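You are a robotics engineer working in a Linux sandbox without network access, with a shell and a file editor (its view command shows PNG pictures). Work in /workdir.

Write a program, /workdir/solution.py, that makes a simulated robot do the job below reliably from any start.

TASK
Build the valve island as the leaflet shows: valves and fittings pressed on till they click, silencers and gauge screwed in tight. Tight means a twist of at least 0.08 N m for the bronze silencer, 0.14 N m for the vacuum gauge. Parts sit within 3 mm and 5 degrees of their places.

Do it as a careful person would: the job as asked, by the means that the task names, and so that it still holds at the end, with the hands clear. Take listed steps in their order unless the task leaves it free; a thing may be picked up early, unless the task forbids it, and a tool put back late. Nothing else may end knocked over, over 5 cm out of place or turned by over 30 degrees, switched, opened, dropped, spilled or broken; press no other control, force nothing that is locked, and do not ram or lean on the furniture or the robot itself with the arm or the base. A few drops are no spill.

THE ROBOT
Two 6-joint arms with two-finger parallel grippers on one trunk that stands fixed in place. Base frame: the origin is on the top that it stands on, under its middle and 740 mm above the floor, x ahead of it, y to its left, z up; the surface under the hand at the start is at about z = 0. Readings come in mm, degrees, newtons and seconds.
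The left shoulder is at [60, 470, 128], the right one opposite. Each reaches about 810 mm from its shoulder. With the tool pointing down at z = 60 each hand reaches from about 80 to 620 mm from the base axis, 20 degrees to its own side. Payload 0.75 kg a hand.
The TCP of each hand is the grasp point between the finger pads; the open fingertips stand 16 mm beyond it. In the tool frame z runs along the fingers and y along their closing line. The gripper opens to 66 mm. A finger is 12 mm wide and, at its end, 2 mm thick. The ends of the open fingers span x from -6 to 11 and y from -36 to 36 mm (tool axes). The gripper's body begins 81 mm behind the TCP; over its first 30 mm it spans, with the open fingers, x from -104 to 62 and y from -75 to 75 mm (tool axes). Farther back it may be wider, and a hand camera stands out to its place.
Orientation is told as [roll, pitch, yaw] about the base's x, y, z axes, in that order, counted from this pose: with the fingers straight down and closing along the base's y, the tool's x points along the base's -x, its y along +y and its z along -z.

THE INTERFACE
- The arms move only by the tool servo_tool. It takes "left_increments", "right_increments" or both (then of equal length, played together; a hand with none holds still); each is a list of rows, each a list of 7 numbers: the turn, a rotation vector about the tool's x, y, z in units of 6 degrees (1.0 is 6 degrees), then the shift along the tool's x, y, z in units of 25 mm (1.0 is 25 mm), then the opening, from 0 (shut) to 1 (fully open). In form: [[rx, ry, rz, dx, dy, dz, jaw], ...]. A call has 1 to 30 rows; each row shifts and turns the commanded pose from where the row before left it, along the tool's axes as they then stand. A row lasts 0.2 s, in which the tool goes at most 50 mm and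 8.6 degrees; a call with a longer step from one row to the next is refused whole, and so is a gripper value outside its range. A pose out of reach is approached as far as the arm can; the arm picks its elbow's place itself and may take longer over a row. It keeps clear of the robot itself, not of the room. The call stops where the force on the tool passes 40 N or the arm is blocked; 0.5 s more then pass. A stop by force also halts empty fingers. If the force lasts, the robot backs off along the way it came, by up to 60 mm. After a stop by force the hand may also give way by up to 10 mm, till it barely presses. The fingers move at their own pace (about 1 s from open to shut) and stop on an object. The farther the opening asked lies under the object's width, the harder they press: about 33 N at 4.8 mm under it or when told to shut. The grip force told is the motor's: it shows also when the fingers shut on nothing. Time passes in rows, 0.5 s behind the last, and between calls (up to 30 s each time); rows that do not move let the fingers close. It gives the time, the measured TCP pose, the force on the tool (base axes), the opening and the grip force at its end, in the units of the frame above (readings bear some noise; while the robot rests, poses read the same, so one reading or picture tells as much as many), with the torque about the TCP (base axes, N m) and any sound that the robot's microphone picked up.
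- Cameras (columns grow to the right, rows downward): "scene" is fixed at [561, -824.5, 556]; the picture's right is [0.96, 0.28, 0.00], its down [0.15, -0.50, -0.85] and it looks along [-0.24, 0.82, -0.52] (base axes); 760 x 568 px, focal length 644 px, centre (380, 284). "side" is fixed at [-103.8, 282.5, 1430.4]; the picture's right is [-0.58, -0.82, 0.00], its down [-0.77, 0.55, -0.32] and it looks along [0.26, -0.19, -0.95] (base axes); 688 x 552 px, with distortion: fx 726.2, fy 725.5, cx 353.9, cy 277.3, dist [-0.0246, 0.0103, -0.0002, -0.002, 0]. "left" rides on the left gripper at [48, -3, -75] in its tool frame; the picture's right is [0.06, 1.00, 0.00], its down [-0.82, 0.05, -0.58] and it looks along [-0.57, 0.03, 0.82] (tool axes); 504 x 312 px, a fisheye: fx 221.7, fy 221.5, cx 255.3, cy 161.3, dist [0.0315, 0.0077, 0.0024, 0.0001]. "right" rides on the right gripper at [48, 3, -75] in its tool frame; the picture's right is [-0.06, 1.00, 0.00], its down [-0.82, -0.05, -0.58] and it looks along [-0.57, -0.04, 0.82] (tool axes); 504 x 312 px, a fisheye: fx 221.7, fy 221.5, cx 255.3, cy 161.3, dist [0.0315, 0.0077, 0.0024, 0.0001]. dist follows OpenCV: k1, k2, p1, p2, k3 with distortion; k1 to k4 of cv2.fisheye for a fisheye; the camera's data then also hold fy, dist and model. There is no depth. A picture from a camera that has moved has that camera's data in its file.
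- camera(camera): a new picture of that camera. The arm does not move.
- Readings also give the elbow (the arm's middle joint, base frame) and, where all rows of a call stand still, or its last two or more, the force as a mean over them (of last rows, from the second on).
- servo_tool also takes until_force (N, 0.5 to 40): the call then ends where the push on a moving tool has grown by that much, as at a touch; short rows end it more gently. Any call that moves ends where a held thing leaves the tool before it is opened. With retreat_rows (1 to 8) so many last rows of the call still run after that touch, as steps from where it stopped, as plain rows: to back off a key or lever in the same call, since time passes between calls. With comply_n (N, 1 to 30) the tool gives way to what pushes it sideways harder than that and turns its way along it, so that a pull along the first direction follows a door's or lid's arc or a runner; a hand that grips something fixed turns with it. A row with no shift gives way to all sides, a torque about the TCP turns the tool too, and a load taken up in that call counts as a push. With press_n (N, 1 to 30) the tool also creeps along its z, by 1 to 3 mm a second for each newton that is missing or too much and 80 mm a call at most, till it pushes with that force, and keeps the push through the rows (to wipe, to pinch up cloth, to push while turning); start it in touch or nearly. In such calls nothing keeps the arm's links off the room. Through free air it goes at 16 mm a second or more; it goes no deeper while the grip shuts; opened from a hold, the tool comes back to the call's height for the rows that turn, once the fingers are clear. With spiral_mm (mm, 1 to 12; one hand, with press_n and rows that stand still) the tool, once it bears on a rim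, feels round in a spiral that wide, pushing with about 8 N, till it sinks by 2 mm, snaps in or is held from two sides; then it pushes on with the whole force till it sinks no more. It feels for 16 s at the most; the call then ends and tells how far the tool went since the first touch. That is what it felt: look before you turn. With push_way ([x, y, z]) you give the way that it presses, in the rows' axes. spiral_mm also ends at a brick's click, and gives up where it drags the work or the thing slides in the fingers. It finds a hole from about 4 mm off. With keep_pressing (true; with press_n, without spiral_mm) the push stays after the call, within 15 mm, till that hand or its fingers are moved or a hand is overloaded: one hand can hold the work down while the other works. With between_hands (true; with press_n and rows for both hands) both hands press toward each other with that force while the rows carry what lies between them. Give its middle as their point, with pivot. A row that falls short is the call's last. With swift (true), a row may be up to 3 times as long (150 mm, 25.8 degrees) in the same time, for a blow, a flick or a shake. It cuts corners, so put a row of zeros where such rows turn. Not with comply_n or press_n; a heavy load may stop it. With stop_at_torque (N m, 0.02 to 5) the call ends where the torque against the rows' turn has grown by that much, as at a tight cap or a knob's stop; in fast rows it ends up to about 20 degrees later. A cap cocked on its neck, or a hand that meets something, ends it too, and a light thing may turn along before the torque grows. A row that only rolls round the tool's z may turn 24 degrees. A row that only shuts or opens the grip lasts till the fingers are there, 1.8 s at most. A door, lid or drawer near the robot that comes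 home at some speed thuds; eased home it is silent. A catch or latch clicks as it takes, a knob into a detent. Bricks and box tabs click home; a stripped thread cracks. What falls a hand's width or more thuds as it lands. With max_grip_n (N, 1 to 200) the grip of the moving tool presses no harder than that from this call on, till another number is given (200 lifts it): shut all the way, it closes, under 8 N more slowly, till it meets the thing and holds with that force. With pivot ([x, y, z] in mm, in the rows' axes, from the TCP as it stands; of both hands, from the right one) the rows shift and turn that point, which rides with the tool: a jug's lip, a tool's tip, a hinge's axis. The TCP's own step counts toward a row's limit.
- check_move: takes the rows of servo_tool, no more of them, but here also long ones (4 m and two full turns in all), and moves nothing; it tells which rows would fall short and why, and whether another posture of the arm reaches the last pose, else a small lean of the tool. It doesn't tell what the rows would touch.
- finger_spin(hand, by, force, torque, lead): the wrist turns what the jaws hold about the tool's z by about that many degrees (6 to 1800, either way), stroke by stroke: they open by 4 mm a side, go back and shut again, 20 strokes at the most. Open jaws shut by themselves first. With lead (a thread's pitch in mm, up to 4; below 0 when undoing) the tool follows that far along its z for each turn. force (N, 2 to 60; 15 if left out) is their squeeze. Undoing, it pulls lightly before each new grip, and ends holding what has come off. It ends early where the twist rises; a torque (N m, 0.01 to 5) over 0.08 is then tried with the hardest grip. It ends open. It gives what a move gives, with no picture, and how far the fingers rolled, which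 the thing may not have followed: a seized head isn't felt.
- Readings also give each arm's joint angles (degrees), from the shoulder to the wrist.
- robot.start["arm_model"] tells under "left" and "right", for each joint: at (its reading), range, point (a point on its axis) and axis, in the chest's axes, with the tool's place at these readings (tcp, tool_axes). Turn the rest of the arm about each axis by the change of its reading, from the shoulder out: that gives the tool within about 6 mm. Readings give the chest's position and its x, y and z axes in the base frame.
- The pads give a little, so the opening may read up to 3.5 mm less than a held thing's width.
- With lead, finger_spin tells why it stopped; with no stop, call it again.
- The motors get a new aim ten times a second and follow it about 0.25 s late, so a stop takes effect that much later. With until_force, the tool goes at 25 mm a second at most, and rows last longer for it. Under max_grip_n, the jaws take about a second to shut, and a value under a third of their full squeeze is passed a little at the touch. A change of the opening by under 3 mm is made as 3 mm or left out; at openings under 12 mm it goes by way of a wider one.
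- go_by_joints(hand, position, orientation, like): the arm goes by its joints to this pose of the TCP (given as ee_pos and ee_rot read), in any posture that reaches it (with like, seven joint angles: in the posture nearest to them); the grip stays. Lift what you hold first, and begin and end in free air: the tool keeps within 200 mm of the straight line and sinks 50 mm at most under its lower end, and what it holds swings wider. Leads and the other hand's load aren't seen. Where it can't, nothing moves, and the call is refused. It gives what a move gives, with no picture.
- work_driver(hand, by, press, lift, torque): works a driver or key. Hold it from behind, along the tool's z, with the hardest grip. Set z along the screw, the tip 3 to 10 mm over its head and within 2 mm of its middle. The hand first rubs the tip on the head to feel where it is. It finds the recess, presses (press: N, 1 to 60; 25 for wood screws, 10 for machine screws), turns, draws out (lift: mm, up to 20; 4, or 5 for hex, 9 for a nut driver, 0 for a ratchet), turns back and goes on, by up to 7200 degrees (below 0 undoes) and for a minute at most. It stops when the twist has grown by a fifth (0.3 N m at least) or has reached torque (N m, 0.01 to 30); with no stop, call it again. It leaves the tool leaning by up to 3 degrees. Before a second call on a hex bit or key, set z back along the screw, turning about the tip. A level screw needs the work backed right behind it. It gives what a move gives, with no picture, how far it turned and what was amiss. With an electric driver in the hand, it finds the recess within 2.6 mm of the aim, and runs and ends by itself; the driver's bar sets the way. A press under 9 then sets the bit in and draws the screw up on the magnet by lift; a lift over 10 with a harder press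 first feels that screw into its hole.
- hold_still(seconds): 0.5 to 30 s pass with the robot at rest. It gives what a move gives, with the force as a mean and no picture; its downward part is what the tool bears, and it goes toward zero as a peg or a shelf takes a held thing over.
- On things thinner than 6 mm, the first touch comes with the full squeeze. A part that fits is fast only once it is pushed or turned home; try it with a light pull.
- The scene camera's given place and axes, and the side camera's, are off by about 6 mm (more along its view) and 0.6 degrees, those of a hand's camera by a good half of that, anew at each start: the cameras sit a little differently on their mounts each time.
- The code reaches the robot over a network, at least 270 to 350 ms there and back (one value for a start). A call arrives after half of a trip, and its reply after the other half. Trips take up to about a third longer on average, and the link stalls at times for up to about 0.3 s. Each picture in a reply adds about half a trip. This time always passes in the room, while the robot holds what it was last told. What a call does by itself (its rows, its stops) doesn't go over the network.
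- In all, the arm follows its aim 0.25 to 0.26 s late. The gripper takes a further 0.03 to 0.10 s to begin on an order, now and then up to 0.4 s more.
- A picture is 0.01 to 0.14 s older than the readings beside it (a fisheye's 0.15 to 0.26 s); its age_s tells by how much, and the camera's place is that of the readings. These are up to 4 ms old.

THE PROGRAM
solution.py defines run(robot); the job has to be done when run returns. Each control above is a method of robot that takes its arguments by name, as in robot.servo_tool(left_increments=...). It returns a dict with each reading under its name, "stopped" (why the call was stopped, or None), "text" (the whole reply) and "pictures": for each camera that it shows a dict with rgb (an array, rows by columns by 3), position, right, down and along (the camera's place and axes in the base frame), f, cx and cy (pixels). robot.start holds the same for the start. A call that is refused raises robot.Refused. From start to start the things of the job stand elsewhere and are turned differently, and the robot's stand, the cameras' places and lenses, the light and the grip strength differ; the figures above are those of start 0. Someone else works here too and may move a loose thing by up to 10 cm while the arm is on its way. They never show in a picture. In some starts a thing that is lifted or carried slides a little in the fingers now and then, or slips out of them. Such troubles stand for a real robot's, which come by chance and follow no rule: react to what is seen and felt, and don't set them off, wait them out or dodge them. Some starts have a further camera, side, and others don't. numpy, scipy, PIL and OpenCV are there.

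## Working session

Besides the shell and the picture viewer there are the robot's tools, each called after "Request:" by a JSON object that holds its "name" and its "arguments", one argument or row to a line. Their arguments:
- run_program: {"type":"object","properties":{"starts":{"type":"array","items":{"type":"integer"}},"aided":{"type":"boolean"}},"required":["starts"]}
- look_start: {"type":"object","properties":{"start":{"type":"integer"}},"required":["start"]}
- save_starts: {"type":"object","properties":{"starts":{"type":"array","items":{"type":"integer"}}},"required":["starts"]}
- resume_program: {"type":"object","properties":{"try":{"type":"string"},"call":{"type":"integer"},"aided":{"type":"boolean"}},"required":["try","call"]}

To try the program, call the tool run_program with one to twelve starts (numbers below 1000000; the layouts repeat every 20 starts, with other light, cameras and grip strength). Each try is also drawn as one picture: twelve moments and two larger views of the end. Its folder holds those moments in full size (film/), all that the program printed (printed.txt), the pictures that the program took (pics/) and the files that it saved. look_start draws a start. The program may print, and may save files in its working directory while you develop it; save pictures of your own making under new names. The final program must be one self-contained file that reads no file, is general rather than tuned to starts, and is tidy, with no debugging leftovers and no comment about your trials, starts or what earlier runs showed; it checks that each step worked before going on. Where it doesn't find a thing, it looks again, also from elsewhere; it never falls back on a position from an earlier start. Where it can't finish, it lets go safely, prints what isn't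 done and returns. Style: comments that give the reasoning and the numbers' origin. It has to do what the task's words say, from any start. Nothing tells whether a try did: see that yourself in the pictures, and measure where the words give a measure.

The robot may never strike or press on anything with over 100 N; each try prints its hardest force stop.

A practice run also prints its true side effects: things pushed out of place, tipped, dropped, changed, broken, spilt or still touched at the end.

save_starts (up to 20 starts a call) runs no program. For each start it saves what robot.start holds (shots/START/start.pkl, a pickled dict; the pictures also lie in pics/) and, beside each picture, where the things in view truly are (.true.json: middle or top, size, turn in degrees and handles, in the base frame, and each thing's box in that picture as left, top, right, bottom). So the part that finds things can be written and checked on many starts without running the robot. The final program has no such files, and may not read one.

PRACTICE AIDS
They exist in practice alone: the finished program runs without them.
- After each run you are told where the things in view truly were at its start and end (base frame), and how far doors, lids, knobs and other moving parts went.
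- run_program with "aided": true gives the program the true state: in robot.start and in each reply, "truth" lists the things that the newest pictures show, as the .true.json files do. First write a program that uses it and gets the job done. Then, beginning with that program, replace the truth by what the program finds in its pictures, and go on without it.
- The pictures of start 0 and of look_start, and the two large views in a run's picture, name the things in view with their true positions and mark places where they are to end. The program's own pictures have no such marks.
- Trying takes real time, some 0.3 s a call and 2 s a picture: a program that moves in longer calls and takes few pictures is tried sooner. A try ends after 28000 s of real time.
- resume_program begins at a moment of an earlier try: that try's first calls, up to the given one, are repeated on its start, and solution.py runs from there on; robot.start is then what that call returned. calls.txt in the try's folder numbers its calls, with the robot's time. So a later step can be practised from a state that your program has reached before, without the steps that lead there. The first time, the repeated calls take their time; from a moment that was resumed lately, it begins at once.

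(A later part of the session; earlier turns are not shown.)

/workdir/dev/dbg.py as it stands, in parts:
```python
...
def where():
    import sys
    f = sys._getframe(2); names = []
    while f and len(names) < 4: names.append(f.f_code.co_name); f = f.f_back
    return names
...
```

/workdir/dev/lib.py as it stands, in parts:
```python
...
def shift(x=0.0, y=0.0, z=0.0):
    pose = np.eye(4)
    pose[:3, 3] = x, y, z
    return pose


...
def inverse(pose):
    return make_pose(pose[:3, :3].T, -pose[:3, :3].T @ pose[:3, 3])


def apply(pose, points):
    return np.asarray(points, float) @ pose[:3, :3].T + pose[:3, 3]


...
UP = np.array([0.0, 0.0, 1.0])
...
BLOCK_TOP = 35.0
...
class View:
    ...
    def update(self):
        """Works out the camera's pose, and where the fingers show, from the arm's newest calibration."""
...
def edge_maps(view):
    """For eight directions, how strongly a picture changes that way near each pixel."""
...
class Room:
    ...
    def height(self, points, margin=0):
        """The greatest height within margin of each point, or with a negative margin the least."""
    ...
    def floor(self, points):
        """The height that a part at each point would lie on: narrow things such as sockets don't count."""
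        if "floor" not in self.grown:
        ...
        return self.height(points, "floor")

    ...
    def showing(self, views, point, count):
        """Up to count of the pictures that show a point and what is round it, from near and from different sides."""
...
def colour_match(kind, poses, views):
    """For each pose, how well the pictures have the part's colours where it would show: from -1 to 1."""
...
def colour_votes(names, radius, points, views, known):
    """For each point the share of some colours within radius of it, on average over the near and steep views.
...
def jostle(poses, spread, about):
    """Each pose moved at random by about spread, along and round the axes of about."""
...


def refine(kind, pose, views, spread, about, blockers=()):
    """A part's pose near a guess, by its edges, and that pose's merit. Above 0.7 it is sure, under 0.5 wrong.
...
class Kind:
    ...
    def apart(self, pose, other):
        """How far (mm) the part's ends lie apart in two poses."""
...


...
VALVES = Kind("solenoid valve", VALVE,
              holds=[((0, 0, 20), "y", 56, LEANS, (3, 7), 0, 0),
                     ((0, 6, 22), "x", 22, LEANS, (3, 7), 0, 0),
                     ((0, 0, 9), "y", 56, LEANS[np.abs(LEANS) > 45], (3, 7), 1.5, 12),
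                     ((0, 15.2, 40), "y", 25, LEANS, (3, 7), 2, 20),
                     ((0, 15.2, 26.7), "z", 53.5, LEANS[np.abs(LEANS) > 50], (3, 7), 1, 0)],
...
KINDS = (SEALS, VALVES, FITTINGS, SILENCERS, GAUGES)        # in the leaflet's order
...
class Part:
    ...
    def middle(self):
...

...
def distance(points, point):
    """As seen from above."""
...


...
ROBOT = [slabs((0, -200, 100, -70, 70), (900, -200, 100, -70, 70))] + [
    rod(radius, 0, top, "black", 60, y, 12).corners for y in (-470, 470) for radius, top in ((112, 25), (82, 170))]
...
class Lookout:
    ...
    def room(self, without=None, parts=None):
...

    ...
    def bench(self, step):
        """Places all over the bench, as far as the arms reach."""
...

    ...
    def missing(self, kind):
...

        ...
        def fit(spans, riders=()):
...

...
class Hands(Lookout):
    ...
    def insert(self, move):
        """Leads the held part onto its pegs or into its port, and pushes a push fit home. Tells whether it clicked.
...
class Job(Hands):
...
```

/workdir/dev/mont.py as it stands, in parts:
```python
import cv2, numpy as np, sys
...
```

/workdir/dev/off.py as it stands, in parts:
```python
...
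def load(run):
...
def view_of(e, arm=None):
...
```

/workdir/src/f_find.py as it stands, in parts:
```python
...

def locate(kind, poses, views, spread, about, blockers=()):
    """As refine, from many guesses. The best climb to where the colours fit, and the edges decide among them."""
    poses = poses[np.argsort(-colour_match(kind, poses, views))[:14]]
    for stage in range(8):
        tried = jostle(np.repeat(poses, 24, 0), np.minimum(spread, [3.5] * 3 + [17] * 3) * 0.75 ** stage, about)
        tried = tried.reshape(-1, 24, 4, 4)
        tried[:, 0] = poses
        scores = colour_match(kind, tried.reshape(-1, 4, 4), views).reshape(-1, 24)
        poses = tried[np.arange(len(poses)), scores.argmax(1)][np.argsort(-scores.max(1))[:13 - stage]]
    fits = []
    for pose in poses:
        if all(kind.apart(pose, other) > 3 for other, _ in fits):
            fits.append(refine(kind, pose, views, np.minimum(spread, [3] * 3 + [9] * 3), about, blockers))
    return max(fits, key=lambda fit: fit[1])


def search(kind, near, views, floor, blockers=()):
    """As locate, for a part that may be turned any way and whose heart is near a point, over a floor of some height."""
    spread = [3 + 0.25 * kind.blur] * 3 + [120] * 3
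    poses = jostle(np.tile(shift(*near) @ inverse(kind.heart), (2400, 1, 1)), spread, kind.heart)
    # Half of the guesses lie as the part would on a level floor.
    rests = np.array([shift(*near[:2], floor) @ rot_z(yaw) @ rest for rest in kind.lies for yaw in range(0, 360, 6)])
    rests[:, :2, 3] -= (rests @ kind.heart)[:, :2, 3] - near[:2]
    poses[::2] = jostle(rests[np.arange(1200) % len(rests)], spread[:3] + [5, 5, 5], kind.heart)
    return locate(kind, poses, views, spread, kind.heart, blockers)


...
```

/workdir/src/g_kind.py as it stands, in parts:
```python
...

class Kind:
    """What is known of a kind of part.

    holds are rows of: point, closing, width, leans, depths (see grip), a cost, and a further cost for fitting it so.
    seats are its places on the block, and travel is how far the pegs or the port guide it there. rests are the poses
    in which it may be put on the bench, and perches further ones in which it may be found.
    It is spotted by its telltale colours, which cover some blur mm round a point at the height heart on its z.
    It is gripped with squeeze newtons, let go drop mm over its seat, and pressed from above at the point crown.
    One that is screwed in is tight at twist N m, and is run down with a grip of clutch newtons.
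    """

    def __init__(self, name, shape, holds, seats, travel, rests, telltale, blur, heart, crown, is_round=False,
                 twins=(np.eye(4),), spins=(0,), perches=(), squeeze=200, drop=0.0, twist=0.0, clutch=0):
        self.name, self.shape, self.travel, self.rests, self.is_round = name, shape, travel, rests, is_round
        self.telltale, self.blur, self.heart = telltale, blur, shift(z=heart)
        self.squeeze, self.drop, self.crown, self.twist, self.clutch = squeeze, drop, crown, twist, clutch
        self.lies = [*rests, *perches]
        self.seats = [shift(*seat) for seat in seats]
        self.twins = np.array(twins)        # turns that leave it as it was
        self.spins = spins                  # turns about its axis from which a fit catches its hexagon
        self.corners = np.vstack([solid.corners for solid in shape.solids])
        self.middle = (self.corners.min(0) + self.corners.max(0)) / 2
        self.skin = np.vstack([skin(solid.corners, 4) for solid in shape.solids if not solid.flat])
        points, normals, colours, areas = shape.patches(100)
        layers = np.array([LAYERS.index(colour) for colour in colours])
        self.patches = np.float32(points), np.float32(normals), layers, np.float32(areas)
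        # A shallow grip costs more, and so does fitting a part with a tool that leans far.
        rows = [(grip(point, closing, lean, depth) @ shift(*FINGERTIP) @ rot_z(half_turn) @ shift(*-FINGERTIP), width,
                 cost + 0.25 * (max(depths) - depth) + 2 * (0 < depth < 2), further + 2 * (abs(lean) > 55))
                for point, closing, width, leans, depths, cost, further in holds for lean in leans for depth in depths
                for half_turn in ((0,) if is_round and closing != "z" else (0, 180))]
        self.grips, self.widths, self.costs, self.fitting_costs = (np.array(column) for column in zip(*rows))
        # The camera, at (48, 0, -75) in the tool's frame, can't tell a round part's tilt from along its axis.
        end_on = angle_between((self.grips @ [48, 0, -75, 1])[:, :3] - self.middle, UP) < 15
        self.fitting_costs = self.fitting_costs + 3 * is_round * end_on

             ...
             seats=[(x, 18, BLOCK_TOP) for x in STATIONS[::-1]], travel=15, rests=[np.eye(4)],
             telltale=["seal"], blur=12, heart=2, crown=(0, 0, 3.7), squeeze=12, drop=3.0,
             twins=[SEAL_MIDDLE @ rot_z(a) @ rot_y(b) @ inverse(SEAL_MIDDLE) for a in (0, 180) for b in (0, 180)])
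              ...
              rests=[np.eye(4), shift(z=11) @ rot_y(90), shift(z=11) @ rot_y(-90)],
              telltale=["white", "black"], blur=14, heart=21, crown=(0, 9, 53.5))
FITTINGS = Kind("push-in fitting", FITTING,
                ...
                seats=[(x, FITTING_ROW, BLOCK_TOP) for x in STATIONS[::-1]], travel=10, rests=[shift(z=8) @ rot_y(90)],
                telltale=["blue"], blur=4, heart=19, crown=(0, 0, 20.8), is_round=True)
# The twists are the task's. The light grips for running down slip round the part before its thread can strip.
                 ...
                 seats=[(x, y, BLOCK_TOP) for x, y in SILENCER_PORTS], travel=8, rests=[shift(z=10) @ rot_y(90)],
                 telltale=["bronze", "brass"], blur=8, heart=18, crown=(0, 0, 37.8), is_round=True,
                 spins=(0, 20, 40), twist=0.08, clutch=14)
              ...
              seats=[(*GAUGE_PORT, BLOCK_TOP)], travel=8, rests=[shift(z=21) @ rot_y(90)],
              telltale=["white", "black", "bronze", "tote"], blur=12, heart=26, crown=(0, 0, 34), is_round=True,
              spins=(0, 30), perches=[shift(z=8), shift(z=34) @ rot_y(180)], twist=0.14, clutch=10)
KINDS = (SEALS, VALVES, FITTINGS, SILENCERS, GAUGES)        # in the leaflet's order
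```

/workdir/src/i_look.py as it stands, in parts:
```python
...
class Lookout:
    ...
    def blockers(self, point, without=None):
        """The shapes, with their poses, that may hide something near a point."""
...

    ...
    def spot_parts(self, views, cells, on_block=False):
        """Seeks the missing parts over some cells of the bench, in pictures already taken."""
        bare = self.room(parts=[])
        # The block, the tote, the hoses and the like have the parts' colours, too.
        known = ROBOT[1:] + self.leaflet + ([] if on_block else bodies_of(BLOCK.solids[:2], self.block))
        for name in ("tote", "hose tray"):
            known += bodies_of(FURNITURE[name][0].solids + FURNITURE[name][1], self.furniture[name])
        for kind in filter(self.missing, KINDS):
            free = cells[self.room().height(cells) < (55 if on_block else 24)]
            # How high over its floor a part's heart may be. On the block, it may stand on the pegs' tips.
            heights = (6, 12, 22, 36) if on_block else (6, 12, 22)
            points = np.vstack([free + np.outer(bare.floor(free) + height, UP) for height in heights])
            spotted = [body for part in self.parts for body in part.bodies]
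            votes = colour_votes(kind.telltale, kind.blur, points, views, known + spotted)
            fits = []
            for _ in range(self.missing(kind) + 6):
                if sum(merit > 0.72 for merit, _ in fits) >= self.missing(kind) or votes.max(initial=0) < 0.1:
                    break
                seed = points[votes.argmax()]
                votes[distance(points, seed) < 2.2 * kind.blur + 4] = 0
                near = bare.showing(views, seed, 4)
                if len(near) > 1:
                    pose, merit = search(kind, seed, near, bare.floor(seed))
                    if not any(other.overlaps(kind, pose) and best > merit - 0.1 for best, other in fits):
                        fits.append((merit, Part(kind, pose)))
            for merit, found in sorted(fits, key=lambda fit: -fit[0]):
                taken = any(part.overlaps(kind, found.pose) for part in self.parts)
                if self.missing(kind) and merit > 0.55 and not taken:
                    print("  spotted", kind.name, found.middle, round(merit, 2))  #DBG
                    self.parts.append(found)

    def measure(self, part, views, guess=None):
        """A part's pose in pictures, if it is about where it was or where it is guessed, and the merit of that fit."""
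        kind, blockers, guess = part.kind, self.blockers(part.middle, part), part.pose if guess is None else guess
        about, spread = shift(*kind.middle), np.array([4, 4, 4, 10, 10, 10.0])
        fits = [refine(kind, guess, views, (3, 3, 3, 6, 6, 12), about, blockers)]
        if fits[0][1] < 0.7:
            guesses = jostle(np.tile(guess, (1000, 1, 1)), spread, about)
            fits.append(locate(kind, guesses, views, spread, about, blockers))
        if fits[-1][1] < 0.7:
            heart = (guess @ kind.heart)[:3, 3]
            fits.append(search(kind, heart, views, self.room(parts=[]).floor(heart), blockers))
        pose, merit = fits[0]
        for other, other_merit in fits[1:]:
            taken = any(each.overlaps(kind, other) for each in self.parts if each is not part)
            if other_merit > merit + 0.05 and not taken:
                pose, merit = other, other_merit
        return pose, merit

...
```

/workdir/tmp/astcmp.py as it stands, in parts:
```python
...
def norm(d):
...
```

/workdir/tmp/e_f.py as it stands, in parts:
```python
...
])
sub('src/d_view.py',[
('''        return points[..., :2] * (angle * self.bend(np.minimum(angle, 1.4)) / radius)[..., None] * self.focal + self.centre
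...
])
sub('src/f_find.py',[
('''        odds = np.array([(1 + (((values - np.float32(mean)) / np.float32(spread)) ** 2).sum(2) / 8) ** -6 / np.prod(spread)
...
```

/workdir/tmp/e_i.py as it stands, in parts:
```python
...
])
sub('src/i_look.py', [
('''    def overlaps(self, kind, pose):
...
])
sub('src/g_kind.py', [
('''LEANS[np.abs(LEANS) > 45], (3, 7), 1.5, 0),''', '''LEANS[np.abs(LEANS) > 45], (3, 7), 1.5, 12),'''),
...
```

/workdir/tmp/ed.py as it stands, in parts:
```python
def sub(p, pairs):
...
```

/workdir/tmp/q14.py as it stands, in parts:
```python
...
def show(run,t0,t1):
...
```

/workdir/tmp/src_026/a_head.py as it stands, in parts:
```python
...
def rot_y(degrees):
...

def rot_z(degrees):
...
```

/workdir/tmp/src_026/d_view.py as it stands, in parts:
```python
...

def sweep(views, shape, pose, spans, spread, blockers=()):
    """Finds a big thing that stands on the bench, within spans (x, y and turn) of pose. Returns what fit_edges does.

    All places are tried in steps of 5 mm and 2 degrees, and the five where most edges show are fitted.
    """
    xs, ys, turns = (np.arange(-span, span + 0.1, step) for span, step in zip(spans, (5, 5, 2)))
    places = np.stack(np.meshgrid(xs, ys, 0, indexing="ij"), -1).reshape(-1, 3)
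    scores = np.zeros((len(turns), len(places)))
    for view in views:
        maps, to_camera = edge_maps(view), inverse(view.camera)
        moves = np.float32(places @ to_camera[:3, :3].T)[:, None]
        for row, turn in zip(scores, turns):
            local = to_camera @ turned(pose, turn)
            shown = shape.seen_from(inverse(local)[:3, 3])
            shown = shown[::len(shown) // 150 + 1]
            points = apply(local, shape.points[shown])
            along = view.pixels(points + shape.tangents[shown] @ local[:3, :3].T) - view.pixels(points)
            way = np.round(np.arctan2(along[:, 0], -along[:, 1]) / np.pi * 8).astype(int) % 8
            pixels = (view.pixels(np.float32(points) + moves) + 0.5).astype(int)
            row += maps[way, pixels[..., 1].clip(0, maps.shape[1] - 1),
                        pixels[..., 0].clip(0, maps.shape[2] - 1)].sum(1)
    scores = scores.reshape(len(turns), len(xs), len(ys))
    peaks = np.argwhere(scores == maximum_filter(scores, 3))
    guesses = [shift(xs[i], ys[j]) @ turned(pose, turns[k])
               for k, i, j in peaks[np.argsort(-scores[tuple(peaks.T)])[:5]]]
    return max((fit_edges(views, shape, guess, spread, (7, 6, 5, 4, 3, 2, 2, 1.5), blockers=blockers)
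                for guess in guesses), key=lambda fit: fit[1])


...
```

```bash
cd /workdir && sed -n 60,100p src/c_model.py; python - <<'EOF'
import sys; sys.path.insert(0,'dev')
from off import *
L=load('030_start95')
cams=[e for e in L if e['kind']=='cam']
last=None
for i,e in enumerate(cams):
    t=sorted((tuple(tt['centre']),tt.get('tilt'),tt.get('yaw')) for tt in e['truth'] if tt['name']=='solenoid valve' and tt['centre'][2]>35)
    key=(tuple(e['tag'][1:4]),tuple(t))
    if key!=last: print(i,e['call'],e['h'],e['clock'],e['tag'][1:4],t)
    last=key
EOF
```

```text
    def __init__(self, solids, spacing=1.5):
        self.solids = solids
        samples = [s.edge_samples(max(spacing, np.ptp(s.outline, axis=0).max() / 50)) for s in solids]
        self.owner = np.concatenate([np.full(len(rows), i) for i, rows in enumerate(samples)])
        rows = np.vstack(samples)
        self.points, self.tangents, self.face_a, self.face_b = (rows[:, i:i + 3] for i in (0, 3, 6, 9))
        self.flat = np.array([s.flat for s in solids])[self.owner]
        self.speckled = np.array([s.colour == "bronze" for s in solids])[self.owner]
        self.crease = rows[:, 12] > 0

    def inside(self, points, margin):
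        """For each solid, which points lie within margin of it."""
        return np.array([(points @ s.normals.T - s.depths).max(1) < margin for s in self.solids])

    def patches(self, count):
        """About count like patches of the surface: their middles, normals, colours and area."""
        random, found = np.random.default_rng(0), []
        bodies = [s for s in self.solids if not s.flat]
        for solid in bodies:
            hull = ConvexHull(solid.corners)
            corners = solid.corners[hull.simplices]
            areas = np.linalg.norm(np.cross(corners[:, 1] - corners[:, 0], corners[:, 2] - corners[:, 0]), axis=1)
            pick = random.choice(len(areas), int(hull.area), p=areas / areas.sum())     # one to a square millimetre
            points = (random.dirichlet([1, 1, 1], len(pick))[..., None] * corners[pick]).sum(1)
            normals, colours = hull.equations[pick, :3], np.full(len(pick), solid.colour, object)
            for other, covered in zip(self.solids, self.inside(points + 0.1 * normals, 0.0) | self.inside(points, 0.02)
                                      & np.array([[s.flat] for s in self.solids])):
                colours[covered] = other.colour if other.flat else None
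            found += [row for row in zip(points, normals, colours) if row[2]]
        points, normals, colours = (np.array(column) for column in zip(*found))
        chosen, apart = [], np.full(len(points), np.inf)
        while len(chosen) < count:
            chosen.append(apart.argmax())
            apart = np.minimum(apart, np.linalg.norm(points + 2 * normals - (points + 2 * normals)[chosen[-1]], axis=1))
        nearest = np.linalg.norm((points + 2 * normals)[:, None] - (points + 2 * normals)[chosen], axis=2).argmin(1)
        return points[chosen], normals[chosen], colours[chosen], np.bincount(nearest, minlength=count)

    def hides(self, points, eye, owner=None):
        """Which points lie behind one of the solids (other than their own) as seen from eye."""
        hidden = np.zeros(len(points), bool)
        for i, solid in enumerate(self.solids):
0 9 right 957.7 ['review', 'recover', 'build'] [((428.0, -8.0, 66.0), 0, -87.0), ((430.0, -61.0, 70.0), 20, -88.0)]
10 29 right 1012.4 ['look_over_bench', 'review', 'choose'] [((428.0, -8.0, 66.0), 0, -87.0), ((430.0, -61.0, 70.0), 20, -88.0)]
64 140 right 1265.8 ['look_closely', 'examine', 'choose'] [((428.0, -8.0, 66.0), 0, -87.0), ((430.0, -61.0, 70.0), 20, -88.0)]
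67 146 right 1277.3 ['bring', 'assemble', 'build'] [((428.0, -8.0, 66.0), 0, -87.0), ((430.0, -61.0, 70.0), 20, -88.0)]
68 161 right 1297.2 ['review', 'recover', 'assemble'] [((428.0, -8.0, 66.0), 0, -87.0), ((430.0, -61.0, 70.0), 20, -88.0)]
80 185 right 1351.8 ['look_over_bench', 'review', 'choose'] [((428.0, -8.0, 66.0), 0, -87.0), ((430.0, -61.0, 70.0), 20, -88.0)]
134 295 right 1585.8 ['look_closely', 'examine', 'choose'] [((428.0, -8.0, 66.0), 0, -87.0), ((430.0, -61.0, 70.0), 20, -88.0)]
137 301 right 1600.9 ['bring', 'assemble', 'build'] [((428.0, -8.0, 66.0), 0, -87.0), ((430.0, -61.0, 70.0), 20, -88.0)]
138 315 right 1619.1 ['pick', 'bring', 'assemble'] [((428.0, -8.0, 66.0), 0, -87.0), ((430.0, -61.0, 70.0), 20, -88.0), ((497.0, -389.0, 43.0), 90, 96.0)]
139 317 right 1625.6 ['insert', 'bring', 'assemble'] [((427.0, -39.0, 106.0), 25, -87.0), ((428.0, -8.0, 66.0), 0, -87.0), ((430.0, -64.0, 69.0), 27, -88.0)]
140 323 right 1639.3 ['set_down', 'empty_hands', 'recover'] [((246.0, -31.0, 44.0), 83, 99.0), ((428.0, -8.0, 66.0), 0, -87.0), ((430.0, -65.0, 69.0), 29, -87.0)]
141 330 right 1651.2 ['review', 'recover', 'assemble'] [((428.0, -8.0, 66.0), 0, -87.0), ((430.0, -65.0, 69.0), 29, -87.0)]
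150 348 right 1689.7 ['look_over_bench', 'review', 'choose'] [((428.0, -8.0, 66.0), 0, -87.0), ((430.0, -65.0, 69.0), 29, -87.0)]
205 460 right 1924.5 ['look_closely', 'examine', 'choose'] [((428.0, -8.0, 66.0), 0, -87.0), ((430.0, -65.0, 69.0), 29, -87.0)]
208 467 right 1945.6 ['bring', 'assemble', 'build'] [((428.0, -8.0, 66.0), 0, -87.0), ((430.0, -65.0, 69.0), 29, -87.0)]
209 481 right 1963.6 ['pick', 'bring', 'assemble'] [((428.0, -8.0, 66.0), 0, -87.0), ((430.0, -65.0, 69.0), 29, -87.0)]
210 483 right 1971.3 ['insert', 'bring', 'assemble'] [((428.0, -8.0, 66.0), 0, -87.0), ((430.0, -68.0, 68.0), 37, -87.0), ((430.0, -50.0, 103.0), 1, -87.0)]
211 489 right 1981.7 ['set_down', 'empty_hands', 'recover'] [((243.0, 1.0, 43.0), 2, -30.0), ((428.0, -8.0, 66.0), 0, -87.0), ((431.0, -80.0, 57.0), 73, -86.0)]
212 497 right 1995.3 ['review', 'recover', 'assemble'] [((428.0, -8.0, 66.0), 0, -87.0), ((431.0, -80.0, 57.0), 73, -86.0)]
220 513 right 2029.5 ['look_over_bench', 'review', 'choose'] [((428.0, -8.0, 66.0), 0, -87.0), ((431.0, -80.0, 57.0), 73, -86.0)]
274 622 left 2263.0 ['look_closely', 'examine', 'choose'] [((428.0, -8.0, 66.0), 0, -87.0), ((431.0, -80.0, 57.0), 73, -86.0)]
277 629 right 2282.4 ['bring', 'assemble', 'build'] [((428.0, -8.0, 66.0), 0, -87.0), ((431.0, -80.0, 57.0), 73, -86.0)]
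278 649 right 2307.5 ['pick', 'bring', 'assemble'] [((244.0, -2.0, 49.0), 0, -29.0), ((428.0, -8.0, 66.0), 0, -87.0), ((431.0, -80.0, 57.0), 73, -86.0)]
279 651 right 2312.1 ['insert', 'bring', 'assemble'] [((428.0, -8.0, 66.0), 0, -87.0), ((431.0, -80.0, 57.0), 73, -86.0), ((432.0, -53.0, 100.0), 1, -87.0)]
280 680 right 2368.0 ['insert', 'bring', 'assemble'] [((428.0, -8.0, 66.0), 0, -87.0), ((430.0, -47.0, 93.0), 23, -88.0), ((432.0, -89.0, 60.0), 53, -90.0)]
281 710 right 2421.1 ['insert', 'bring', 'assemble'] [((428.0, -9.0, 66.0), 0, -87.0), ((429.0, -44.0, 70.0), 20, -88.0), ((433.0, -90.0, 62.0), 47, -90.0)]
282 713 right 2426.8 ['new', 'bring', 'assemble'] [((428.0, -9.0, 66.0), 0, -87.0), ((429.0, -44.0, 70.0), 19, -88.0), ((433.0, -90.0, 62.0), 47, -90.0)]
283 715 right 2429.9 ['look_closely', 'inspect', 'new'] [((428.0, -9.0, 66.0), 0, -87.0), ((429.0, -44.0, 70.0), 19, -88.0), ((433.0, -90.0, 62.0), 47, -90.0)]
285 721 right 2440.1 ['review', 'recover', 'assemble'] [((428.0, -9.0, 66.0), 0, -87.0), ((429.0, -44.0, 70.0), 19, -88.0), ((433.0, -90.0, 62.0), 47, -90.0)]
295 741 right 2481.9 ['look_over_bench', 'review', 'choose'] [((428.0, -9.0, 66.0), 0, -87.0), ((429.0, -44.0, 70.0), 19, -88.0), ((433.0, -90.0, 62.0), 47, -90.0)]
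349 851 right 2706.2 ['look_closely', 'examine', 'choose'] [((428.0, -9.0, 66.0), 0, -87.0), ((429.0, -44.0, 70.0), 19, -88.0), ((433.0, -90.0, 62.0), 47, -90.0)]
352 857 right 2718.7 ['bring', 'assemble', 'build'] [((428.0, -9.0, 66.0), 0, -87.0), ((429.0, -44.0, 70.0), 19, -88.0), ((433.0, -90.0, 62.0), 47, -90.0)]
353 877 right 2743.8 ['pick', 'bring', 'assemble'] [((428.0, -9.0, 66.0), 0, -87.0), ((429.0, -44.0, 92.0), 20, -87.0), ((433.0, -89.0, 60.0), 53, -90.0)]
354 879 right 2747.4 ['insert', 'bring', 'assemble'] [((428.0, -9.0, 66.0), 0, -87.0), ((430.0, -53.0, 92.0), 1, -87.0), ((433.0, -89.0, 60.0), 53, -90.0)]
355 905 right 2782.6 ['new', 'bring', 'assemble'] [((428.0, -9.0, 66.0), 0, -87.0), ((430.0, -52.0, 67.0), 1, -87.0), ((431.0, -78.0, 64.0), 10, -87.0)]
356 907 right 2785.6 ['look_closely', 'inspect', 'new'] [((428.0, -9.0, 66.0), 0, -87.0), ((430.0, -52.0, 67.0), 1, -87.0), ((431.0, -78.0, 64.0), 10, -87.0)]
358 930 right 2819.7 ['look_closely', 'inspect', 'new'] [((428.0, -9.0, 66.0), 0, -87.0), ((429.0, -52.0, 66.0), 0, -88.0), ((431.0, -78.0, 64.0), 10, -88.0)]
360 934 right 2828.5 ['look_over_bench', 'review', 'choose'] [((428.0, -9.0, 66.0), 0, -87.0), ((429.0, -52.0, 66.0), 0, -88.0), ((431.0, -78.0, 64.0), 10, -88.0)]
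414 1044 right 3074.1 ['look_closely', 'examine', 'choose'] [((428.0, -9.0, 66.0), 0, -87.0), ((429.0, -52.0, 66.0), 0, -88.0), ((431.0, -78.0, 64.0), 10, -88.0)]
417 1050 right 3094.2 ['bring', 'assemble', 'build'] [((428.0, -9.0, 66.0), 0, -87.0), ((429.0, -52.0, 66.0), 0, -88.0), ((431.0, -78.0, 64.0), 10, -88.0)]
418 1064 right 3112.3 ['pick', 'bring', 'assemble'] [((288.0, -295.0, 45.0), 90, -122.0), ((428.0, -9.0, 66.0), 0, -87.0), ((429.0, -52.0, 66.0), 0, -88.0), ((431.0, -78.0, 64.0), 10, -88.0)]
419 1066 right 3117.2 ['set_down', 'bring', 'assemble'] [((428.0, -9.0, 66.0), 0, -87.0), ((429.0, -52.0, 66.0), 0, -88.0), ((431.0, -78.0, 64.0), 10, -88.0)]
420 1076 right 3133.2 ['look_over_bench', 'review', 'choose'] [((428.0, -9.0, 66.0), 0, -87.0), ((429.0, -52.0, 66.0), 0, -88.0), ((431.0, -78.0, 64.0), 10, -88.0)]
478 1194 right 3390.6 ['look_closely', 'examine', 'choose'] [((428.0, -9.0, 66.0), 0, -87.0), ((429.0, -52.0, 66.0), 0, -88.0), ((431.0, -78.0, 64.0), 10, -88.0)]
481 1200 right 3403.1 ['bring', 'assemble', 'build'] [((428.0, -9.0, 66.0), 0, -87.0), ((429.0, -52.0, 66.0), 0, -88.0), ((431.0, -78.0, 64.0), 10, -88.0)]
482 1214 right 3421.3 ['pick', 'bring', 'assemble'] [((428.0, -9.0, 66.0), 0, -87.0), ((429.0, -52.0, 66.0), 0, -88.0), ((431.0, -78.0, 64.0), 10, -88.0)]
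483 1217 right 3431.2 ['insert', 'bring', 'assemble'] [((428.0, -9.0, 66.0), 0, -87.0), ((429.0, -52.0, 66.0), 1, -88.0), ((432.0, -95.0, 117.0), 4, -88.0), ((432.0, -77.0, 65.0), 7, -88.0)]
484 1228 right 3453.4 ['review', 'recover', 'assemble'] [((428.0, -9.0, 66.0), 0, -87.0), ((429.0, -52.0, 66.0), 0, -88.0), ((434.0, -90.0, 62.0), 43, -90.0), ((435.0, -153.0, 57.0), 114, 95.0)]
492 1244 right 3491.6 ['look_over_bench', 'review', 'choose'] [((428.0, -9.0, 66.0), 0, -87.0), ((429.0, -52.0, 66.0), 0, -88.0), ((434.0, -90.0, 62.0), 43, -90.0), ((435.0, -153.0, 57.0), 114, 95.0)]
```

```bash
cd /workdir && cat > tmp/r2.py <<'EOF'
import sys; sys.path.insert(0,'dev')
from off import *
import lib
L=load('030_start95')
cams=[e for e in L if e['kind']=='cam']
st=[e for e in load('029_start95') if e['kind']=='state'][-1]['state']
K={k.name:k for k in KINDS}
CASES=[(0,10),(10,64),(141,150),(150,205),(212,220),(220,274),(285,295),(295,349),(360,414),(420,478),(484,492),(492,521)]
def vw(e):
    v=view_of(e); v.arm.grey=e['grey']; return v
def case(a,b):
    e=cams[b-1]
    j=Job.__new__(Job); j.__dict__.update(st['job']); j.block=e['block']; j.furniture=e['furniture']; j.unseen=0.0; j.parts=[]
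    for n,p,s in e['parts']:
        q=Part(K[n],p); q.seat=s
        if s is not None or q.middle[2]<35: j.parts.append(q)
    T={}
    for c in cams[a:b]:
        for t in c['truth']:
            if t['name']=='solenoid valve' and t['centre'][2]>35 and t['tilt']>3: T[tuple(np.round(np.array(t['centre'])/8))]=t
    T=[(np.array(t['centre'])+[-4,2.6,0],t['tilt']) for t in T.values()]
    return j,[vw(c) for c in cams[a:b]],T
if __name__=='__main__':
  for a,b in CASES:
    j,V,T=case(a,b)
    cells=j.bench(4); cells=cells[distance(cells,j.block[:3,3])<190]
    bare=j.room(parts=[])
    known=ROBOT[1:]+j.leaflet; spotted=[b_ for p in j.parts for b_ in p.bodies]
    free=cells[j.room().height(cells)<55]
    points=np.vstack([free+np.outer(bare.floor(free)+h,UP) for h in (6,12,22,36,50)])
    print(a,b,'missing',j.missing(VALVES),T)
    for names,blur in ((['white','black'],14),(['black'],9)):
        votes=colour_votes(names,blur,points,V,known+spotted); out=[]
        for _ in range(6):
            seed=points[votes.argmax()]; out.append('%.2f d%.0f'%(votes.max(),min(np.linalg.norm(seed-t) for t,_ in T))); votes[distance(points,seed)<2.2*blur+4]=0
        print('    ',names,out)
EOF
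python tmp/r2.py
```

```text
0 10 missing 1 [(array([426. , -58.4,  70. ]), 20)]
     ['white', 'black'] ['0.76 d86', '0.75 d119', '0.75 d95', '0.73 d126', '0.71 d70', '0.70 d65']
     ['black'] ['0.52 d21', '0.47 d37', '0.39 d69', '0.35 d87', '0.28 d80', '0.24 d59']
10 64 missing 1 [(array([426. , -58.4,  70. ]), 20)]
     ['white', 'black'] ['0.81 d107', '0.73 d85', '0.73 d122', '0.70 d134', '0.68 d65', '0.67 d114']
     ['black'] ['0.51 d23', '0.40 d79', '0.33 d66', '0.32 d34', '0.31 d147', '0.27 d145']
141 150 missing 1 [(array([426. , -62.4,  69. ]), 29)]
     ['white', 'black'] ['0.82 d95', '0.75 d118', '0.75 d102', '0.71 d66', '0.68 d66', '0.66 d115']
     ['black'] ['0.53 d19', '0.47 d64', '0.40 d86', '0.37 d45', '0.29 d78', '0.25 d21']
150 205 missing 1 [(array([426. , -62.4,  69. ]), 29)]
     ['white', 'black'] ['0.75 d104', '0.68 d99', '0.67 d93', '0.66 d80', '0.65 d125', '0.65 d65']
     ['black'] ['0.30 d150', '0.30 d149', '0.30 d38', '0.29 d142', '0.29 d85', '0.28 d155']
212 220 missing 1 [(array([427. , -77.4,  57. ]), 73)]
     ['white', 'black'] ['0.80 d114', '0.78 d131', '0.76 d109', '0.70 d73', '0.69 d97', '0.68 d54']
     ['black'] ['0.41 d21', '0.36 d93', '0.35 d45', '0.30 d47', '0.30 d60', '0.25 d76']
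220 274 missing 1 [(array([427. , -77.4,  57. ]), 73)]
     ['white', 'black'] ['0.77 d84', '0.76 d139', '0.75 d127', '0.73 d109', '0.72 d50', '0.70 d110']
     ['black'] ['0.48 d25', '0.35 d47', '0.32 d64', '0.30 d159', '0.29 d47', '0.28 d160']
285 295 missing 2 [(array([429. , -87.4,  62. ]), 47), (array([425. , -41.4,  70. ]), 19)]
     ['white', 'black'] ['0.82 d68', '0.77 d87', '0.71 d100', '0.70 d57', '0.68 d61', '0.67 d105']
     ['black'] ['0.59 d28', '0.49 d63', '0.47 d32', '0.46 d41', '0.40 d73', '0.39 d83']
295 349 missing 2 [(array([429. , -87.4,  62. ]), 47), (array([425. , -41.4,  70. ]), 19)]
     ['white', 'black'] ['0.76 d73', '0.74 d95', '0.73 d92', '0.69 d75', '0.65 d61', '0.64 d62']
     ['black'] ['0.55 d26', '0.55 d29', '0.41 d38', '0.39 d51', '0.34 d77', '0.34 d38']
360 414 missing 1 [(array([427. , -75.4,  64. ]), 10)]
     ['white', 'black'] ['0.74 d115', '0.69 d119', '0.69 d101', '0.67 d116', '0.66 d84', '0.65 d109']
     ['black'] ['0.46 d30', '0.41 d64', '0.32 d34', '0.28 d95', '0.25 d64', '0.25 d11']
420 478 missing 1 [(array([427. , -75.4,  64. ]), 10)]
     ['white', 'black'] ['0.74 d117', '0.71 d112', '0.69 d76', '0.68 d60', '0.68 d109', '0.65 d117']
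     ['black'] ['0.53 d23', '0.34 d161', '0.33 d69', '0.33 d162', '0.31 d28', '0.28 d172']
484 492 missing 2 [(array([430. , -87.4,  62. ]), 43), (array([ 431. , -150.4,   57. ]), 114)]
     ['white', 'black'] ['0.77 d146', '0.73 d125', '0.70 d106', '0.67 d49', '0.66 d63', '0.64 d72']
     ['black'] ['0.59 d24', '0.43 d25', '0.41 d65', '0.39 d24', '0.39 d63', '0.37 d84']
492 521 missing 2 [(array([430. , -87.4,  62. ]), 43), (array([ 431. , -150.4,   57. ]), 114)]
     ['white', 'black'] ['0.79 d75', '0.74 d40', '0.73 d78', '0.69 d57', '0.66 d63', '0.63 d109']
     ['black'] ['0.49 d27', '0.40 d21', '0.39 d58', '0.37 d23', '0.32 d27', '0.29 d59']
```

```bash
cd /workdir && cat > tmp/r3.py <<'EOF'
import sys; sys.path.insert(0,'tmp')
from r2 import *
import copy
def edge_match(shape, poses, views, maps):
    pick = slice(None, None, len(shape.points) // 120 + 1)
    total = np.zeros(len(poses))
    for view, m in zip(views, maps):
        local = np.float32(inverse(view.camera) @ poses)
        points, tangents, a, b = (np.float32(rows[pick]) @ local[:, :3, :3].transpose(0, 2, 1) for rows in (shape.points, shape.tangents, shape.face_a, shape.face_b))
        points += local[:, None, :3, 3]
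        a, b = ((points * face).sum(2) < 0 for face in (a, b))
        shown = np.where(shape.flat[pick], b, (a != b) | (a & b & shape.crease[pick]))
        pixels = view.pixels(points); along = view.pixels(points + tangents) - pixels
        way = np.round(np.arctan2(along[..., 0], -along[..., 1]) / np.pi * 8).astype(int) % 8
        pixels = (pixels + 0.5).astype(int)
        total += (shown * m[way, pixels[..., 1].clip(0, m.shape[1] - 1), pixels[..., 0].clip(0, m.shape[2] - 1)]).sum(1) / shown.sum(1).clip(1)
    return total / len(views)
def locate2(kind, poses, views, spread, about, blockers, W, keep=14):
    maps=[edge_maps(v) for v in views]
    score=lambda p: colour_match(kind,p,views)+(W*edge_match(kind.shape,p,views,maps) if W else 0)
    poses = poses[np.argsort(-score(poses))[:keep]]
    for stage in range(8):
        tried = jostle(np.repeat(poses, 24, 0), np.minimum(spread, [3.5] * 3 + [17] * 3) * 0.75 ** stage, about)
        tried = tried.reshape(-1, 24, 4, 4)
        tried[:, 0] = poses
        scores = score(tried.reshape(-1, 4, 4)).reshape(-1, 24)
        poses = tried[np.arange(len(poses)), scores.argmax(1)][np.argsort(-scores.max(1))[:max(6,int(keep*(13 - stage)/14)) if keep==14 else max(8,int(keep*0.75**(stage+1)))]]
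    fits = []
    for pose in poses:
        if all(kind.apart(pose, other) > 3 for other, _ in fits):
            fits.append(refine(kind, pose, views, np.minimum(spread, [3] * 3 + [9] * 3), about, blockers))
    return max(fits, key=lambda fit: fit[1])
COIL=shift(0,15.2,41.7)
def search2(kind, near, views, floor, blockers, W, N=2400, keep=14, s=5):
    spread = [s] * 3 + [120] * 3
    poses = jostle(np.tile(shift(*near) @ inverse(COIL), (N, 1, 1)), spread, COIL)
    return locate2(kind, poses, views, spread, COIL, blockers, W, keep)
if __name__=='__main__':
  for a,b in CASES[int(sys.argv[1])::2]:
    j,V,T=case(a,b)
    cells=j.bench(4); cells=cells[distance(cells,j.block[:3,3])<190]
    bare=j.room(parts=[])
    known=ROBOT[1:]+j.leaflet; spotted=[b_ for p in j.parts for b_ in p.bodies]
    free=cells[j.room().height(cells)<55]
    points=np.vstack([free+np.outer(bare.floor(free)+h,UP) for h in (12,22,36,50)])
    votes=colour_votes(['black'],9,points,V,known+spotted); seeds=[]
    for _ in range(len(T)):
        seed=points[votes.argmax()]; seeds.append(seed); votes[distance(points,seed)<24]=0
    print(a,b,T)
    for seed in seeds:
        near=bare.showing(V,seed,4); out=[]
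        bl=[(p.kind.shape,p.pose) for p in j.parts if p.seat is not None and p.kind is VALVES]
        for W,N,keep in ((0,2400,14),(0.5,2400,14),(1.5,2400,14),(0.5,6000,40),(1.5,6000,40)):
            t=time.time(); p,m=search2(VALVES,seed,near,0,bl,W,N,keep)
            out.append('%.2f d%.0f %.1fs'%(m,min(np.linalg.norm(apply(p,VALVES.middle)-t_) for t_,_ in T),time.time()-t))
        print('    ',seed,len(near),out,flush=True)
EOF
(OMP_NUM_THREADS=1 python tmp/r3.py 0 > tmp/o0.txt & OMP_NUM_THREADS=1 python tmp/r3.py 1 > tmp/o1.txt; wait); cat tmp/o0.txt tmp/o1.txt
```

```text
0 10 [(array([426. , -58.4,  70. ]), 20)]
     [440.   -56.71  85.  ] 4 ['0.37 d17 1.2s', '0.85 d0 1.9s', '0.84 d0 1.7s', '0.85 d0 3.6s', '0.84 d0 3.5s']
141 150 [(array([426. , -62.4,  69. ]), 29)]
     [444.   -68.71  71.  ] 4 ['0.45 d16 1.5s', '0.80 d0 2.1s', '0.80 d1 2.2s', '0.80 d0 3.4s', '0.80 d1 3.5s']
212 220 [(array([427. , -77.4,  57. ]), 73)]
     [452.   -80.71  57.  ] 4 ['0.91 d1 1.2s', '0.92 d1 1.7s', '0.92 d1 1.7s', '0.93 d1 2.5s', '0.93 d1 2.6s']
285 295 [(array([429. , -87.4,  62. ]), 47), (array([425. , -41.4,  70. ]), 19)]
     [448.   -36.71  85.  ] 4 ['0.70 d2 1.4s', '0.89 d1 2.0s', '0.89 d1 1.4s', '0.89 d1 3.1s', '0.89 d1 3.1s']
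     [464.   -56.71  19.3 ] 4 ['0.37 d39 1.3s', '0.35 d29 2.0s', '0.29 d60 2.0s', '0.36 d36 3.8s', '0.38 d27 3.5s']
360 414 [(array([427. , -75.4,  64. ]), 10)]
     [456.   -72.71  57.  ] 4 ['0.45 d27 1.4s', '0.50 d10 2.0s', '0.46 d16 2.1s', '0.40 d5 3.5s', '0.45 d20 3.4s']
484 492 [(array([430. , -87.4,  62. ]), 43), (array([ 431. , -150.4,   57. ]), 114)]
     [ 448.   -100.71   71.  ] 4 ['0.54 d23 1.1s', '0.79 d1 1.5s', '0.80 d1 1.5s', '0.80 d1 2.2s', '0.79 d1 2.6s']
     [ 448.   -168.71   57.  ] 4 ['0.94 d1 1.1s', '0.95 d1 1.4s', '0.95 d1 1.3s', '0.94 d1 2.3s', '0.95 d1 2.4s']
10 64 [(array([426. , -58.4,  70. ]), 20)]
     [444.   -56.71  85.  ] 4 ['0.43 d5 1.4s', '0.84 d0 2.0s', '0.84 d0 1.4s', '0.84 d0 2.8s', '0.84 d0 2.5s']
150 205 [(array([426. , -62.4,  69. ]), 29)]
     [432.   -96.71  85.  ] 4 ['0.40 d43 1.2s', '0.37 d45 1.7s', '0.35 d6 1.7s', '0.88 d1 2.6s', '0.41 d21 2.7s']
220 274 [(array([427. , -77.4,  57. ]), 73)]
     [444.   -88.71  71.  ] 4 ['0.84 d1 1.4s', '0.84 d1 2.0s', '0.84 d1 2.0s', '0.84 d1 3.2s', '0.84 d1 2.4s']
295 349 [(array([429. , -87.4,  62. ]), 47), (array([425. , -41.4,  70. ]), 19)]
     [448.   -28.71  57.  ] 4 ['0.49 d6 1.0s', '0.49 d4 1.5s', '0.40 d14 1.4s', '0.60 d4 2.5s', '0.45 d5 2.5s']
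     [440.   -92.71  85.  ] 4 ['0.74 d0 0.9s', '0.78 d0 1.3s', '0.79 d0 1.3s', '0.79 d0 2.6s', '0.79 d0 2.6s']
420 478 [(array([427. , -75.4,  64. ]), 10)]
     [448.   -68.71  57.  ] 4 ['0.41 d16 1.0s', '0.51 d17 1.6s', '0.48 d19 1.7s', '0.47 d24 3.1s', '0.49 d15 2.8s']
492 521 [(array([430. , -87.4,  62. ]), 43), (array([ 431. , -150.4,   57. ]), 114)]
     [ 448.   -168.71   47.  ] 4 ['0.47 d30 1.2s', '0.90 d1 1.7s', '0.90 d1 1.7s', '0.90 d1 2.9s', '0.90 d1 2.8s']
     [ 424.   -164.71   71.  ] 4 ['0.41 d8 1.1s', '0.84 d1 1.6s', '0.32 d6 1.6s', '0.55 d2 2.8s', '0.47 d5 2.8s']
```

```bash
cd /workdir && cat > tmp/e_j.py <<'EOF'
import sys; sys.path.insert(0, 'tmp')
from ed import sub
sub('src/d_view.py', [
('''def sweep(views, shape, pose, spans, spread, blockers=()):
''', '''def edge_strength(maps, pixels, along):
    """What edge maps hold at some pixels for edges that run along the given ways."""
    way = np.round(np.arctan2(along[..., 0], -along[..., 1]) / np.pi * 8).astype(int) % 8
    pixels = (pixels + 0.5).astype(int)
    return maps[way, pixels[..., 1].clip(0, maps.shape[1] - 1), pixels[..., 0].clip(0, maps.shape[2] - 1)]


def edge_match(shape, poses, view, maps):
    """For each pose, the mean strength of a picture's edges where the shape's own would show."""
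    some, local = slice(None, None, len(shape.points) // 120 + 1), np.float32(inverse(view.camera) @ poses)
    points, tangents, *faces = (np.float32(rows[some]) @ local[:, :3, :3].transpose(0, 2, 1)
                                for rows in (shape.points, shape.tangents, shape.face_a, shape.face_b))
    points += local[:, None, :3, 3]
    a, b = ((points * face).sum(2) < 0 for face in faces)
    shown, pixels = np.where(shape.flat[some], b, (a != b) | (a & b & shape.crease[some])), view.pixels(points)
    return (shown * edge_strength(maps, pixels, view.pixels(points + tangents) - pixels)).sum(1) / shown.sum(1).clip(1)


def sweep(views, shape, pose, spans, spread, blockers=()):
'''),
('''            way = np.round(np.arctan2(along[:, 0], -along[:, 1]) / np.pi * 8).astype(int) % 8
            pixels = (view.pixels(np.float32(points) + moves) + 0.5).astype(int)
            row += maps[way, pixels[..., 1].clip(0, maps.shape[1] - 1),
                        pixels[..., 0].clip(0, maps.shape[2] - 1)].sum(1)
''', '''            row += edge_strength(maps, view.pixels(np.float32(points) + moves), along).sum(1)
'''),
])
sub('src/f_find.py', [
('''def locate(kind, poses, views, spread, about, blockers=()):
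    """As refine, from many guesses. The best climb to where the colours fit, and the edges decide among them."""
    poses = poses[np.argsort(-colour_match(kind, poses, views))[:14]]
    for stage in range(8):
        tried = jostle(np.repeat(poses, 24, 0), np.minimum(spread, [3.5] * 3 + [17] * 3) * 0.75 ** stage, about)
        tried = tried.reshape(-1, 24, 4, 4)
        tried[:, 0] = poses
        scores = colour_match(kind, tried.reshape(-1, 4, 4), views).reshape(-1, 24)
        poses = tried[np.arange(len(poses)), scores.argmax(1)][np.argsort(-scores.max(1))[:13 - stage]]
''', '''def locate(kind, poses, views, spread, about, blockers=(), by_edges=False):
    """As refine, from many guesses. The best climb to where the colours fit, and the edges decide among them.

    With by_edges, these count in the climb too. They have more false peaks, so more guesses set out.
    """
    def score(poses):
        edges = [edge_match(kind.shape, poses, view, each) for view, each in zip(views, maps)]
        return colour_match(kind, poses, views) + 0.5 * sum(edges) / max(len(edges), 1)

    maps = [edge_maps(view) for view in views if by_edges]
    counts = (48, 36, 27, 20, 15, 11, 8, 8, 8) if by_edges else range(14, 5, -1)
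    poses = poses[np.argsort(-score(poses))[:counts[0]]]
    for stage, count in enumerate(counts[1:]):
        tried = jostle(np.repeat(poses, 24, 0), np.minimum(spread, [3.5] * 3 + [17] * 3) * 0.75 ** stage, about)
        tried = tried.reshape(-1, 24, 4, 4)
        tried[:, 0] = poses
        scores = score(tried.reshape(-1, 4, 4)).reshape(-1, 24)
        poses = tried[np.arange(len(poses)), scores.argmax(1)][np.argsort(-scores.max(1))[:count]]
'''),
('''def search(kind, near, views, floor, blockers=()):
    """As locate, for a part that may be turned any way and whose heart is near a point, over a floor of some height."""
    spread = [3 + 0.25 * kind.blur] * 3 + [120] * 3
    poses = jostle(np.tile(shift(*near) @ inverse(kind.heart), (2400, 1, 1)), spread, kind.heart)
    # Half of the guesses lie as the part would on a level floor.
    rests = np.array([shift(*near[:2], floor) @ rot_z(yaw) @ rest for rest in kind.lies for yaw in range(0, 360, 6)])
    rests[:, :2, 3] -= (rests @ kind.heart)[:, :2, 3] - near[:2]
    poses[::2] = jostle(rests[np.arange(1200) % len(rests)], spread[:3] + [5, 5, 5], kind.heart)
    return locate(kind, poses, views, spread, kind.heart, blockers)
''', '''def search(kind, near, views, floor, on_block, blockers=()):
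    """As locate, for a part that may be turned any way and whose sign is near a point, over a floor of some height."""
    sign = kind.signs[on_block]
    about, spread = shift(*sign.point), [3 + 0.25 * sign.radius] * 3 + [120] * 3
    unturned = shift(*near - sign.point)
    poses = jostle(np.tile(unturned, (2400, 1, 1)), spread, about)
    # Half of the guesses lie as the part would on a level floor.
    rests = np.array([shift(*near[:2], floor) @ rot_z(yaw) @ rest for rest in kind.lies for yaw in range(0, 360, 6)])
    rests[:, :2, 3] -= (rests @ about)[:, :2, 3] - near[:2]
    poses[::2] = jostle(rests[np.arange(1200) % len(rests)], spread[:3] + [5, 5, 5], about)
    fit = locate(kind, poses, views, spread, about, blockers)
    if on_block and fit[1] < 0.7:
        # The block's glare misleads the colours, and its pegs prop a part up at any height. Only a sure fit counts.
        spread[2] = 12
        other = locate(kind, jostle(np.tile(unturned, (7000, 1, 1)), spread, about), views, spread, about, blockers, True)
        return other if other[1] > 0.7 else fit
    return fit
'''),
])
sub('src/g_kind.py', [
('''class Kind:
''', '''# Colours that cover some mm round a point of a part.
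Sign = namedtuple("Sign", "colours radius point")


class Kind:
'''),
('''    It is spotted by its telltale colours, which cover some blur mm round a point at the height heart on its z.
''', '''    It is spotted by the first of its signs; on the block, whose glare passes for white, by the last.
'''),
('''    def __init__(self, name, shape, holds, seats, travel, rests, telltale, blur, heart, crown, is_round=False,
                 twins=(np.eye(4),), spins=(0,), perches=(), squeeze=200, drop=0.0, twist=0.0, clutch=0):
''', '''    def __init__(self, name, shape, holds, seats, travel, rests, signs, crown, is_round=False, twins=(np.eye(4),),
                 spins=(0,), perches=(), squeeze=200, drop=0.0, twist=0.0, clutch=0):
'''),
('''        self.telltale, self.blur, self.heart = telltale, blur, shift(z=heart)
''', '''        self.signs = {False: signs[0], True: signs[-1]}
'''),
('''telltale=["seal"], blur=12, heart=2, crown''', '''signs=[Sign(["seal"], 12, (0, 0, 2))], crown'''),
('''              telltale=["white", "black"], blur=14, heart=21, crown=(0, 9, 53.5))''',
 '''              signs=[Sign(["white", "black"], 14, (0, 0, 21)), Sign(["black"], 9, (0, 15.2, 41.7))], crown=(0, 9, 53.5))'''),
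('''telltale=["blue"], blur=4, heart=19, crown''', '''signs=[Sign(["blue"], 4, (0, 0, 19))], crown'''),
('''telltale=["bronze", "brass"], blur=8, heart=18, crown''', '''signs=[Sign(["bronze", "brass"], 8, (0, 0, 18))], crown'''),
('''              telltale=["white", "black", "bronze", "tote"], blur=12, heart=26, crown=(0, 0, 34), is_round=True,
              spins=(0, 30), perches=[shift(z=8), shift(z=34) @ rot_y(180)], twist=0.14, clutch=10)''',
 '''              signs=[Sign(["white", "black", "bronze", "tote"], 12, (0, 0, 26)),
                     Sign(["black", "bronze", "tote"], 12, (0, 0, 24))], crown=(0, 0, 34), is_round=True,
              spins=(0, 30), perches=[shift(z=8), shift(z=34) @ rot_y(180)], twist=0.14, clutch=10)'''),
])
sub('src/i_look.py', [
('''            free = cells[self.room().height(cells) < (55 if on_block else 24)]
            # How high over its floor a part's heart may be. On the block, it may stand on the pegs' tips.
            heights = (6, 12, 22, 36) if on_block else (6, 12, 22)
''', '''            sign, free = kind.signs[on_block], cells[self.room().height(cells) < (55 if on_block else 24)]
            # How high over its floor a part's sign may be. On the block, a valve may stand on the pegs' tips.
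            heights = (6, 12, 22, 36, 50)[:5 if on_block and kind is VALVES else 3]
'''),
('''colour_votes(kind.telltale, kind.blur, points''', '''colour_votes(sign.colours, sign.radius, points'''),
('''< 2.2 * kind.blur + 4] = 0''', '''< 2.2 * sign.radius + 4] = 0'''),
('''search(kind, seed, near, bare.floor(seed))''', '''search(kind, seed, near, bare.floor(seed), on_block, self.blockers(seed) * on_block)'''),
('''            heart = (guess @ kind.heart)[:3, 3]
            fits.append(search(kind, heart, views, self.room(parts=[]).floor(heart), blockers))
''', '''            bare = self.room(parts=[])
            on_block = bool(bare.floor(apply(guess, kind.middle)) > BLOCK_TOP - 1)
            near = apply(guess, kind.signs[on_block].point)
            fits.append(search(kind, near, views, bare.floor(near), on_block, blockers))
'''),
])
EOF
python tmp/e_j.py; sed -n 1,40p src/a_head.py; grep -n "heart\|blur\b\|telltale" src/*.py
```

```text
"""Builds the valve island with two arms: seals, valves, fittings, silencers and gauge, in the leaflet's order.

The arms' readings are off by more than the parts' play, so the arms are first calibrated on pictures of the manifold
block. All things are then found by fitting their shapes to the hand cameras' pictures. A part is measured where it
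lies, again in the hand and once more on its seat; one that lies badly is first put down on the bench and gripped anew.
Push fits are pressed till they click, and threads are turned till the wrist reads well over the twist that is asked.
After any trouble the hands are emptied, the place is looked at anew and the step is planned afresh.
"""
import re
from functools import lru_cache

import cv2
import numpy as np
from scipy.ndimage import maximum_filter
from scipy.optimize import least_squares
from scipy.spatial import ConvexHull
from scipy.spatial.transform import Rotation

cv2.setNumThreads(1)


class Trouble(Exception):
    """A step did not work out; the caller looks again and plans anew."""


# A fit or a plan that breaks down on odd data is met like any other trouble.
SETBACKS = (Trouble, ArithmeticError, LookupError, RuntimeError, ValueError, cv2.error)


# ---------------------------------------------------------------- poses (4 x 4, mm and degrees)

def shift(x=0.0, y=0.0, z=0.0):
    pose = np.eye(4)
    pose[:3, 3] = x, y, z
    return pose


def _turn(i, j, degrees):
    c, s = np.cos(np.radians(degrees)), np.sin(np.radians(degrees))
    pose = np.eye(4)
src/f_find.py:94:            blur = radius * view.focal[0] / np.percentile(distance[near], 25)
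src/f_find.py:95:            votes[near] += weight * sample(cv2.GaussianBlur(colour, (0, 0), blur), pixels)
```

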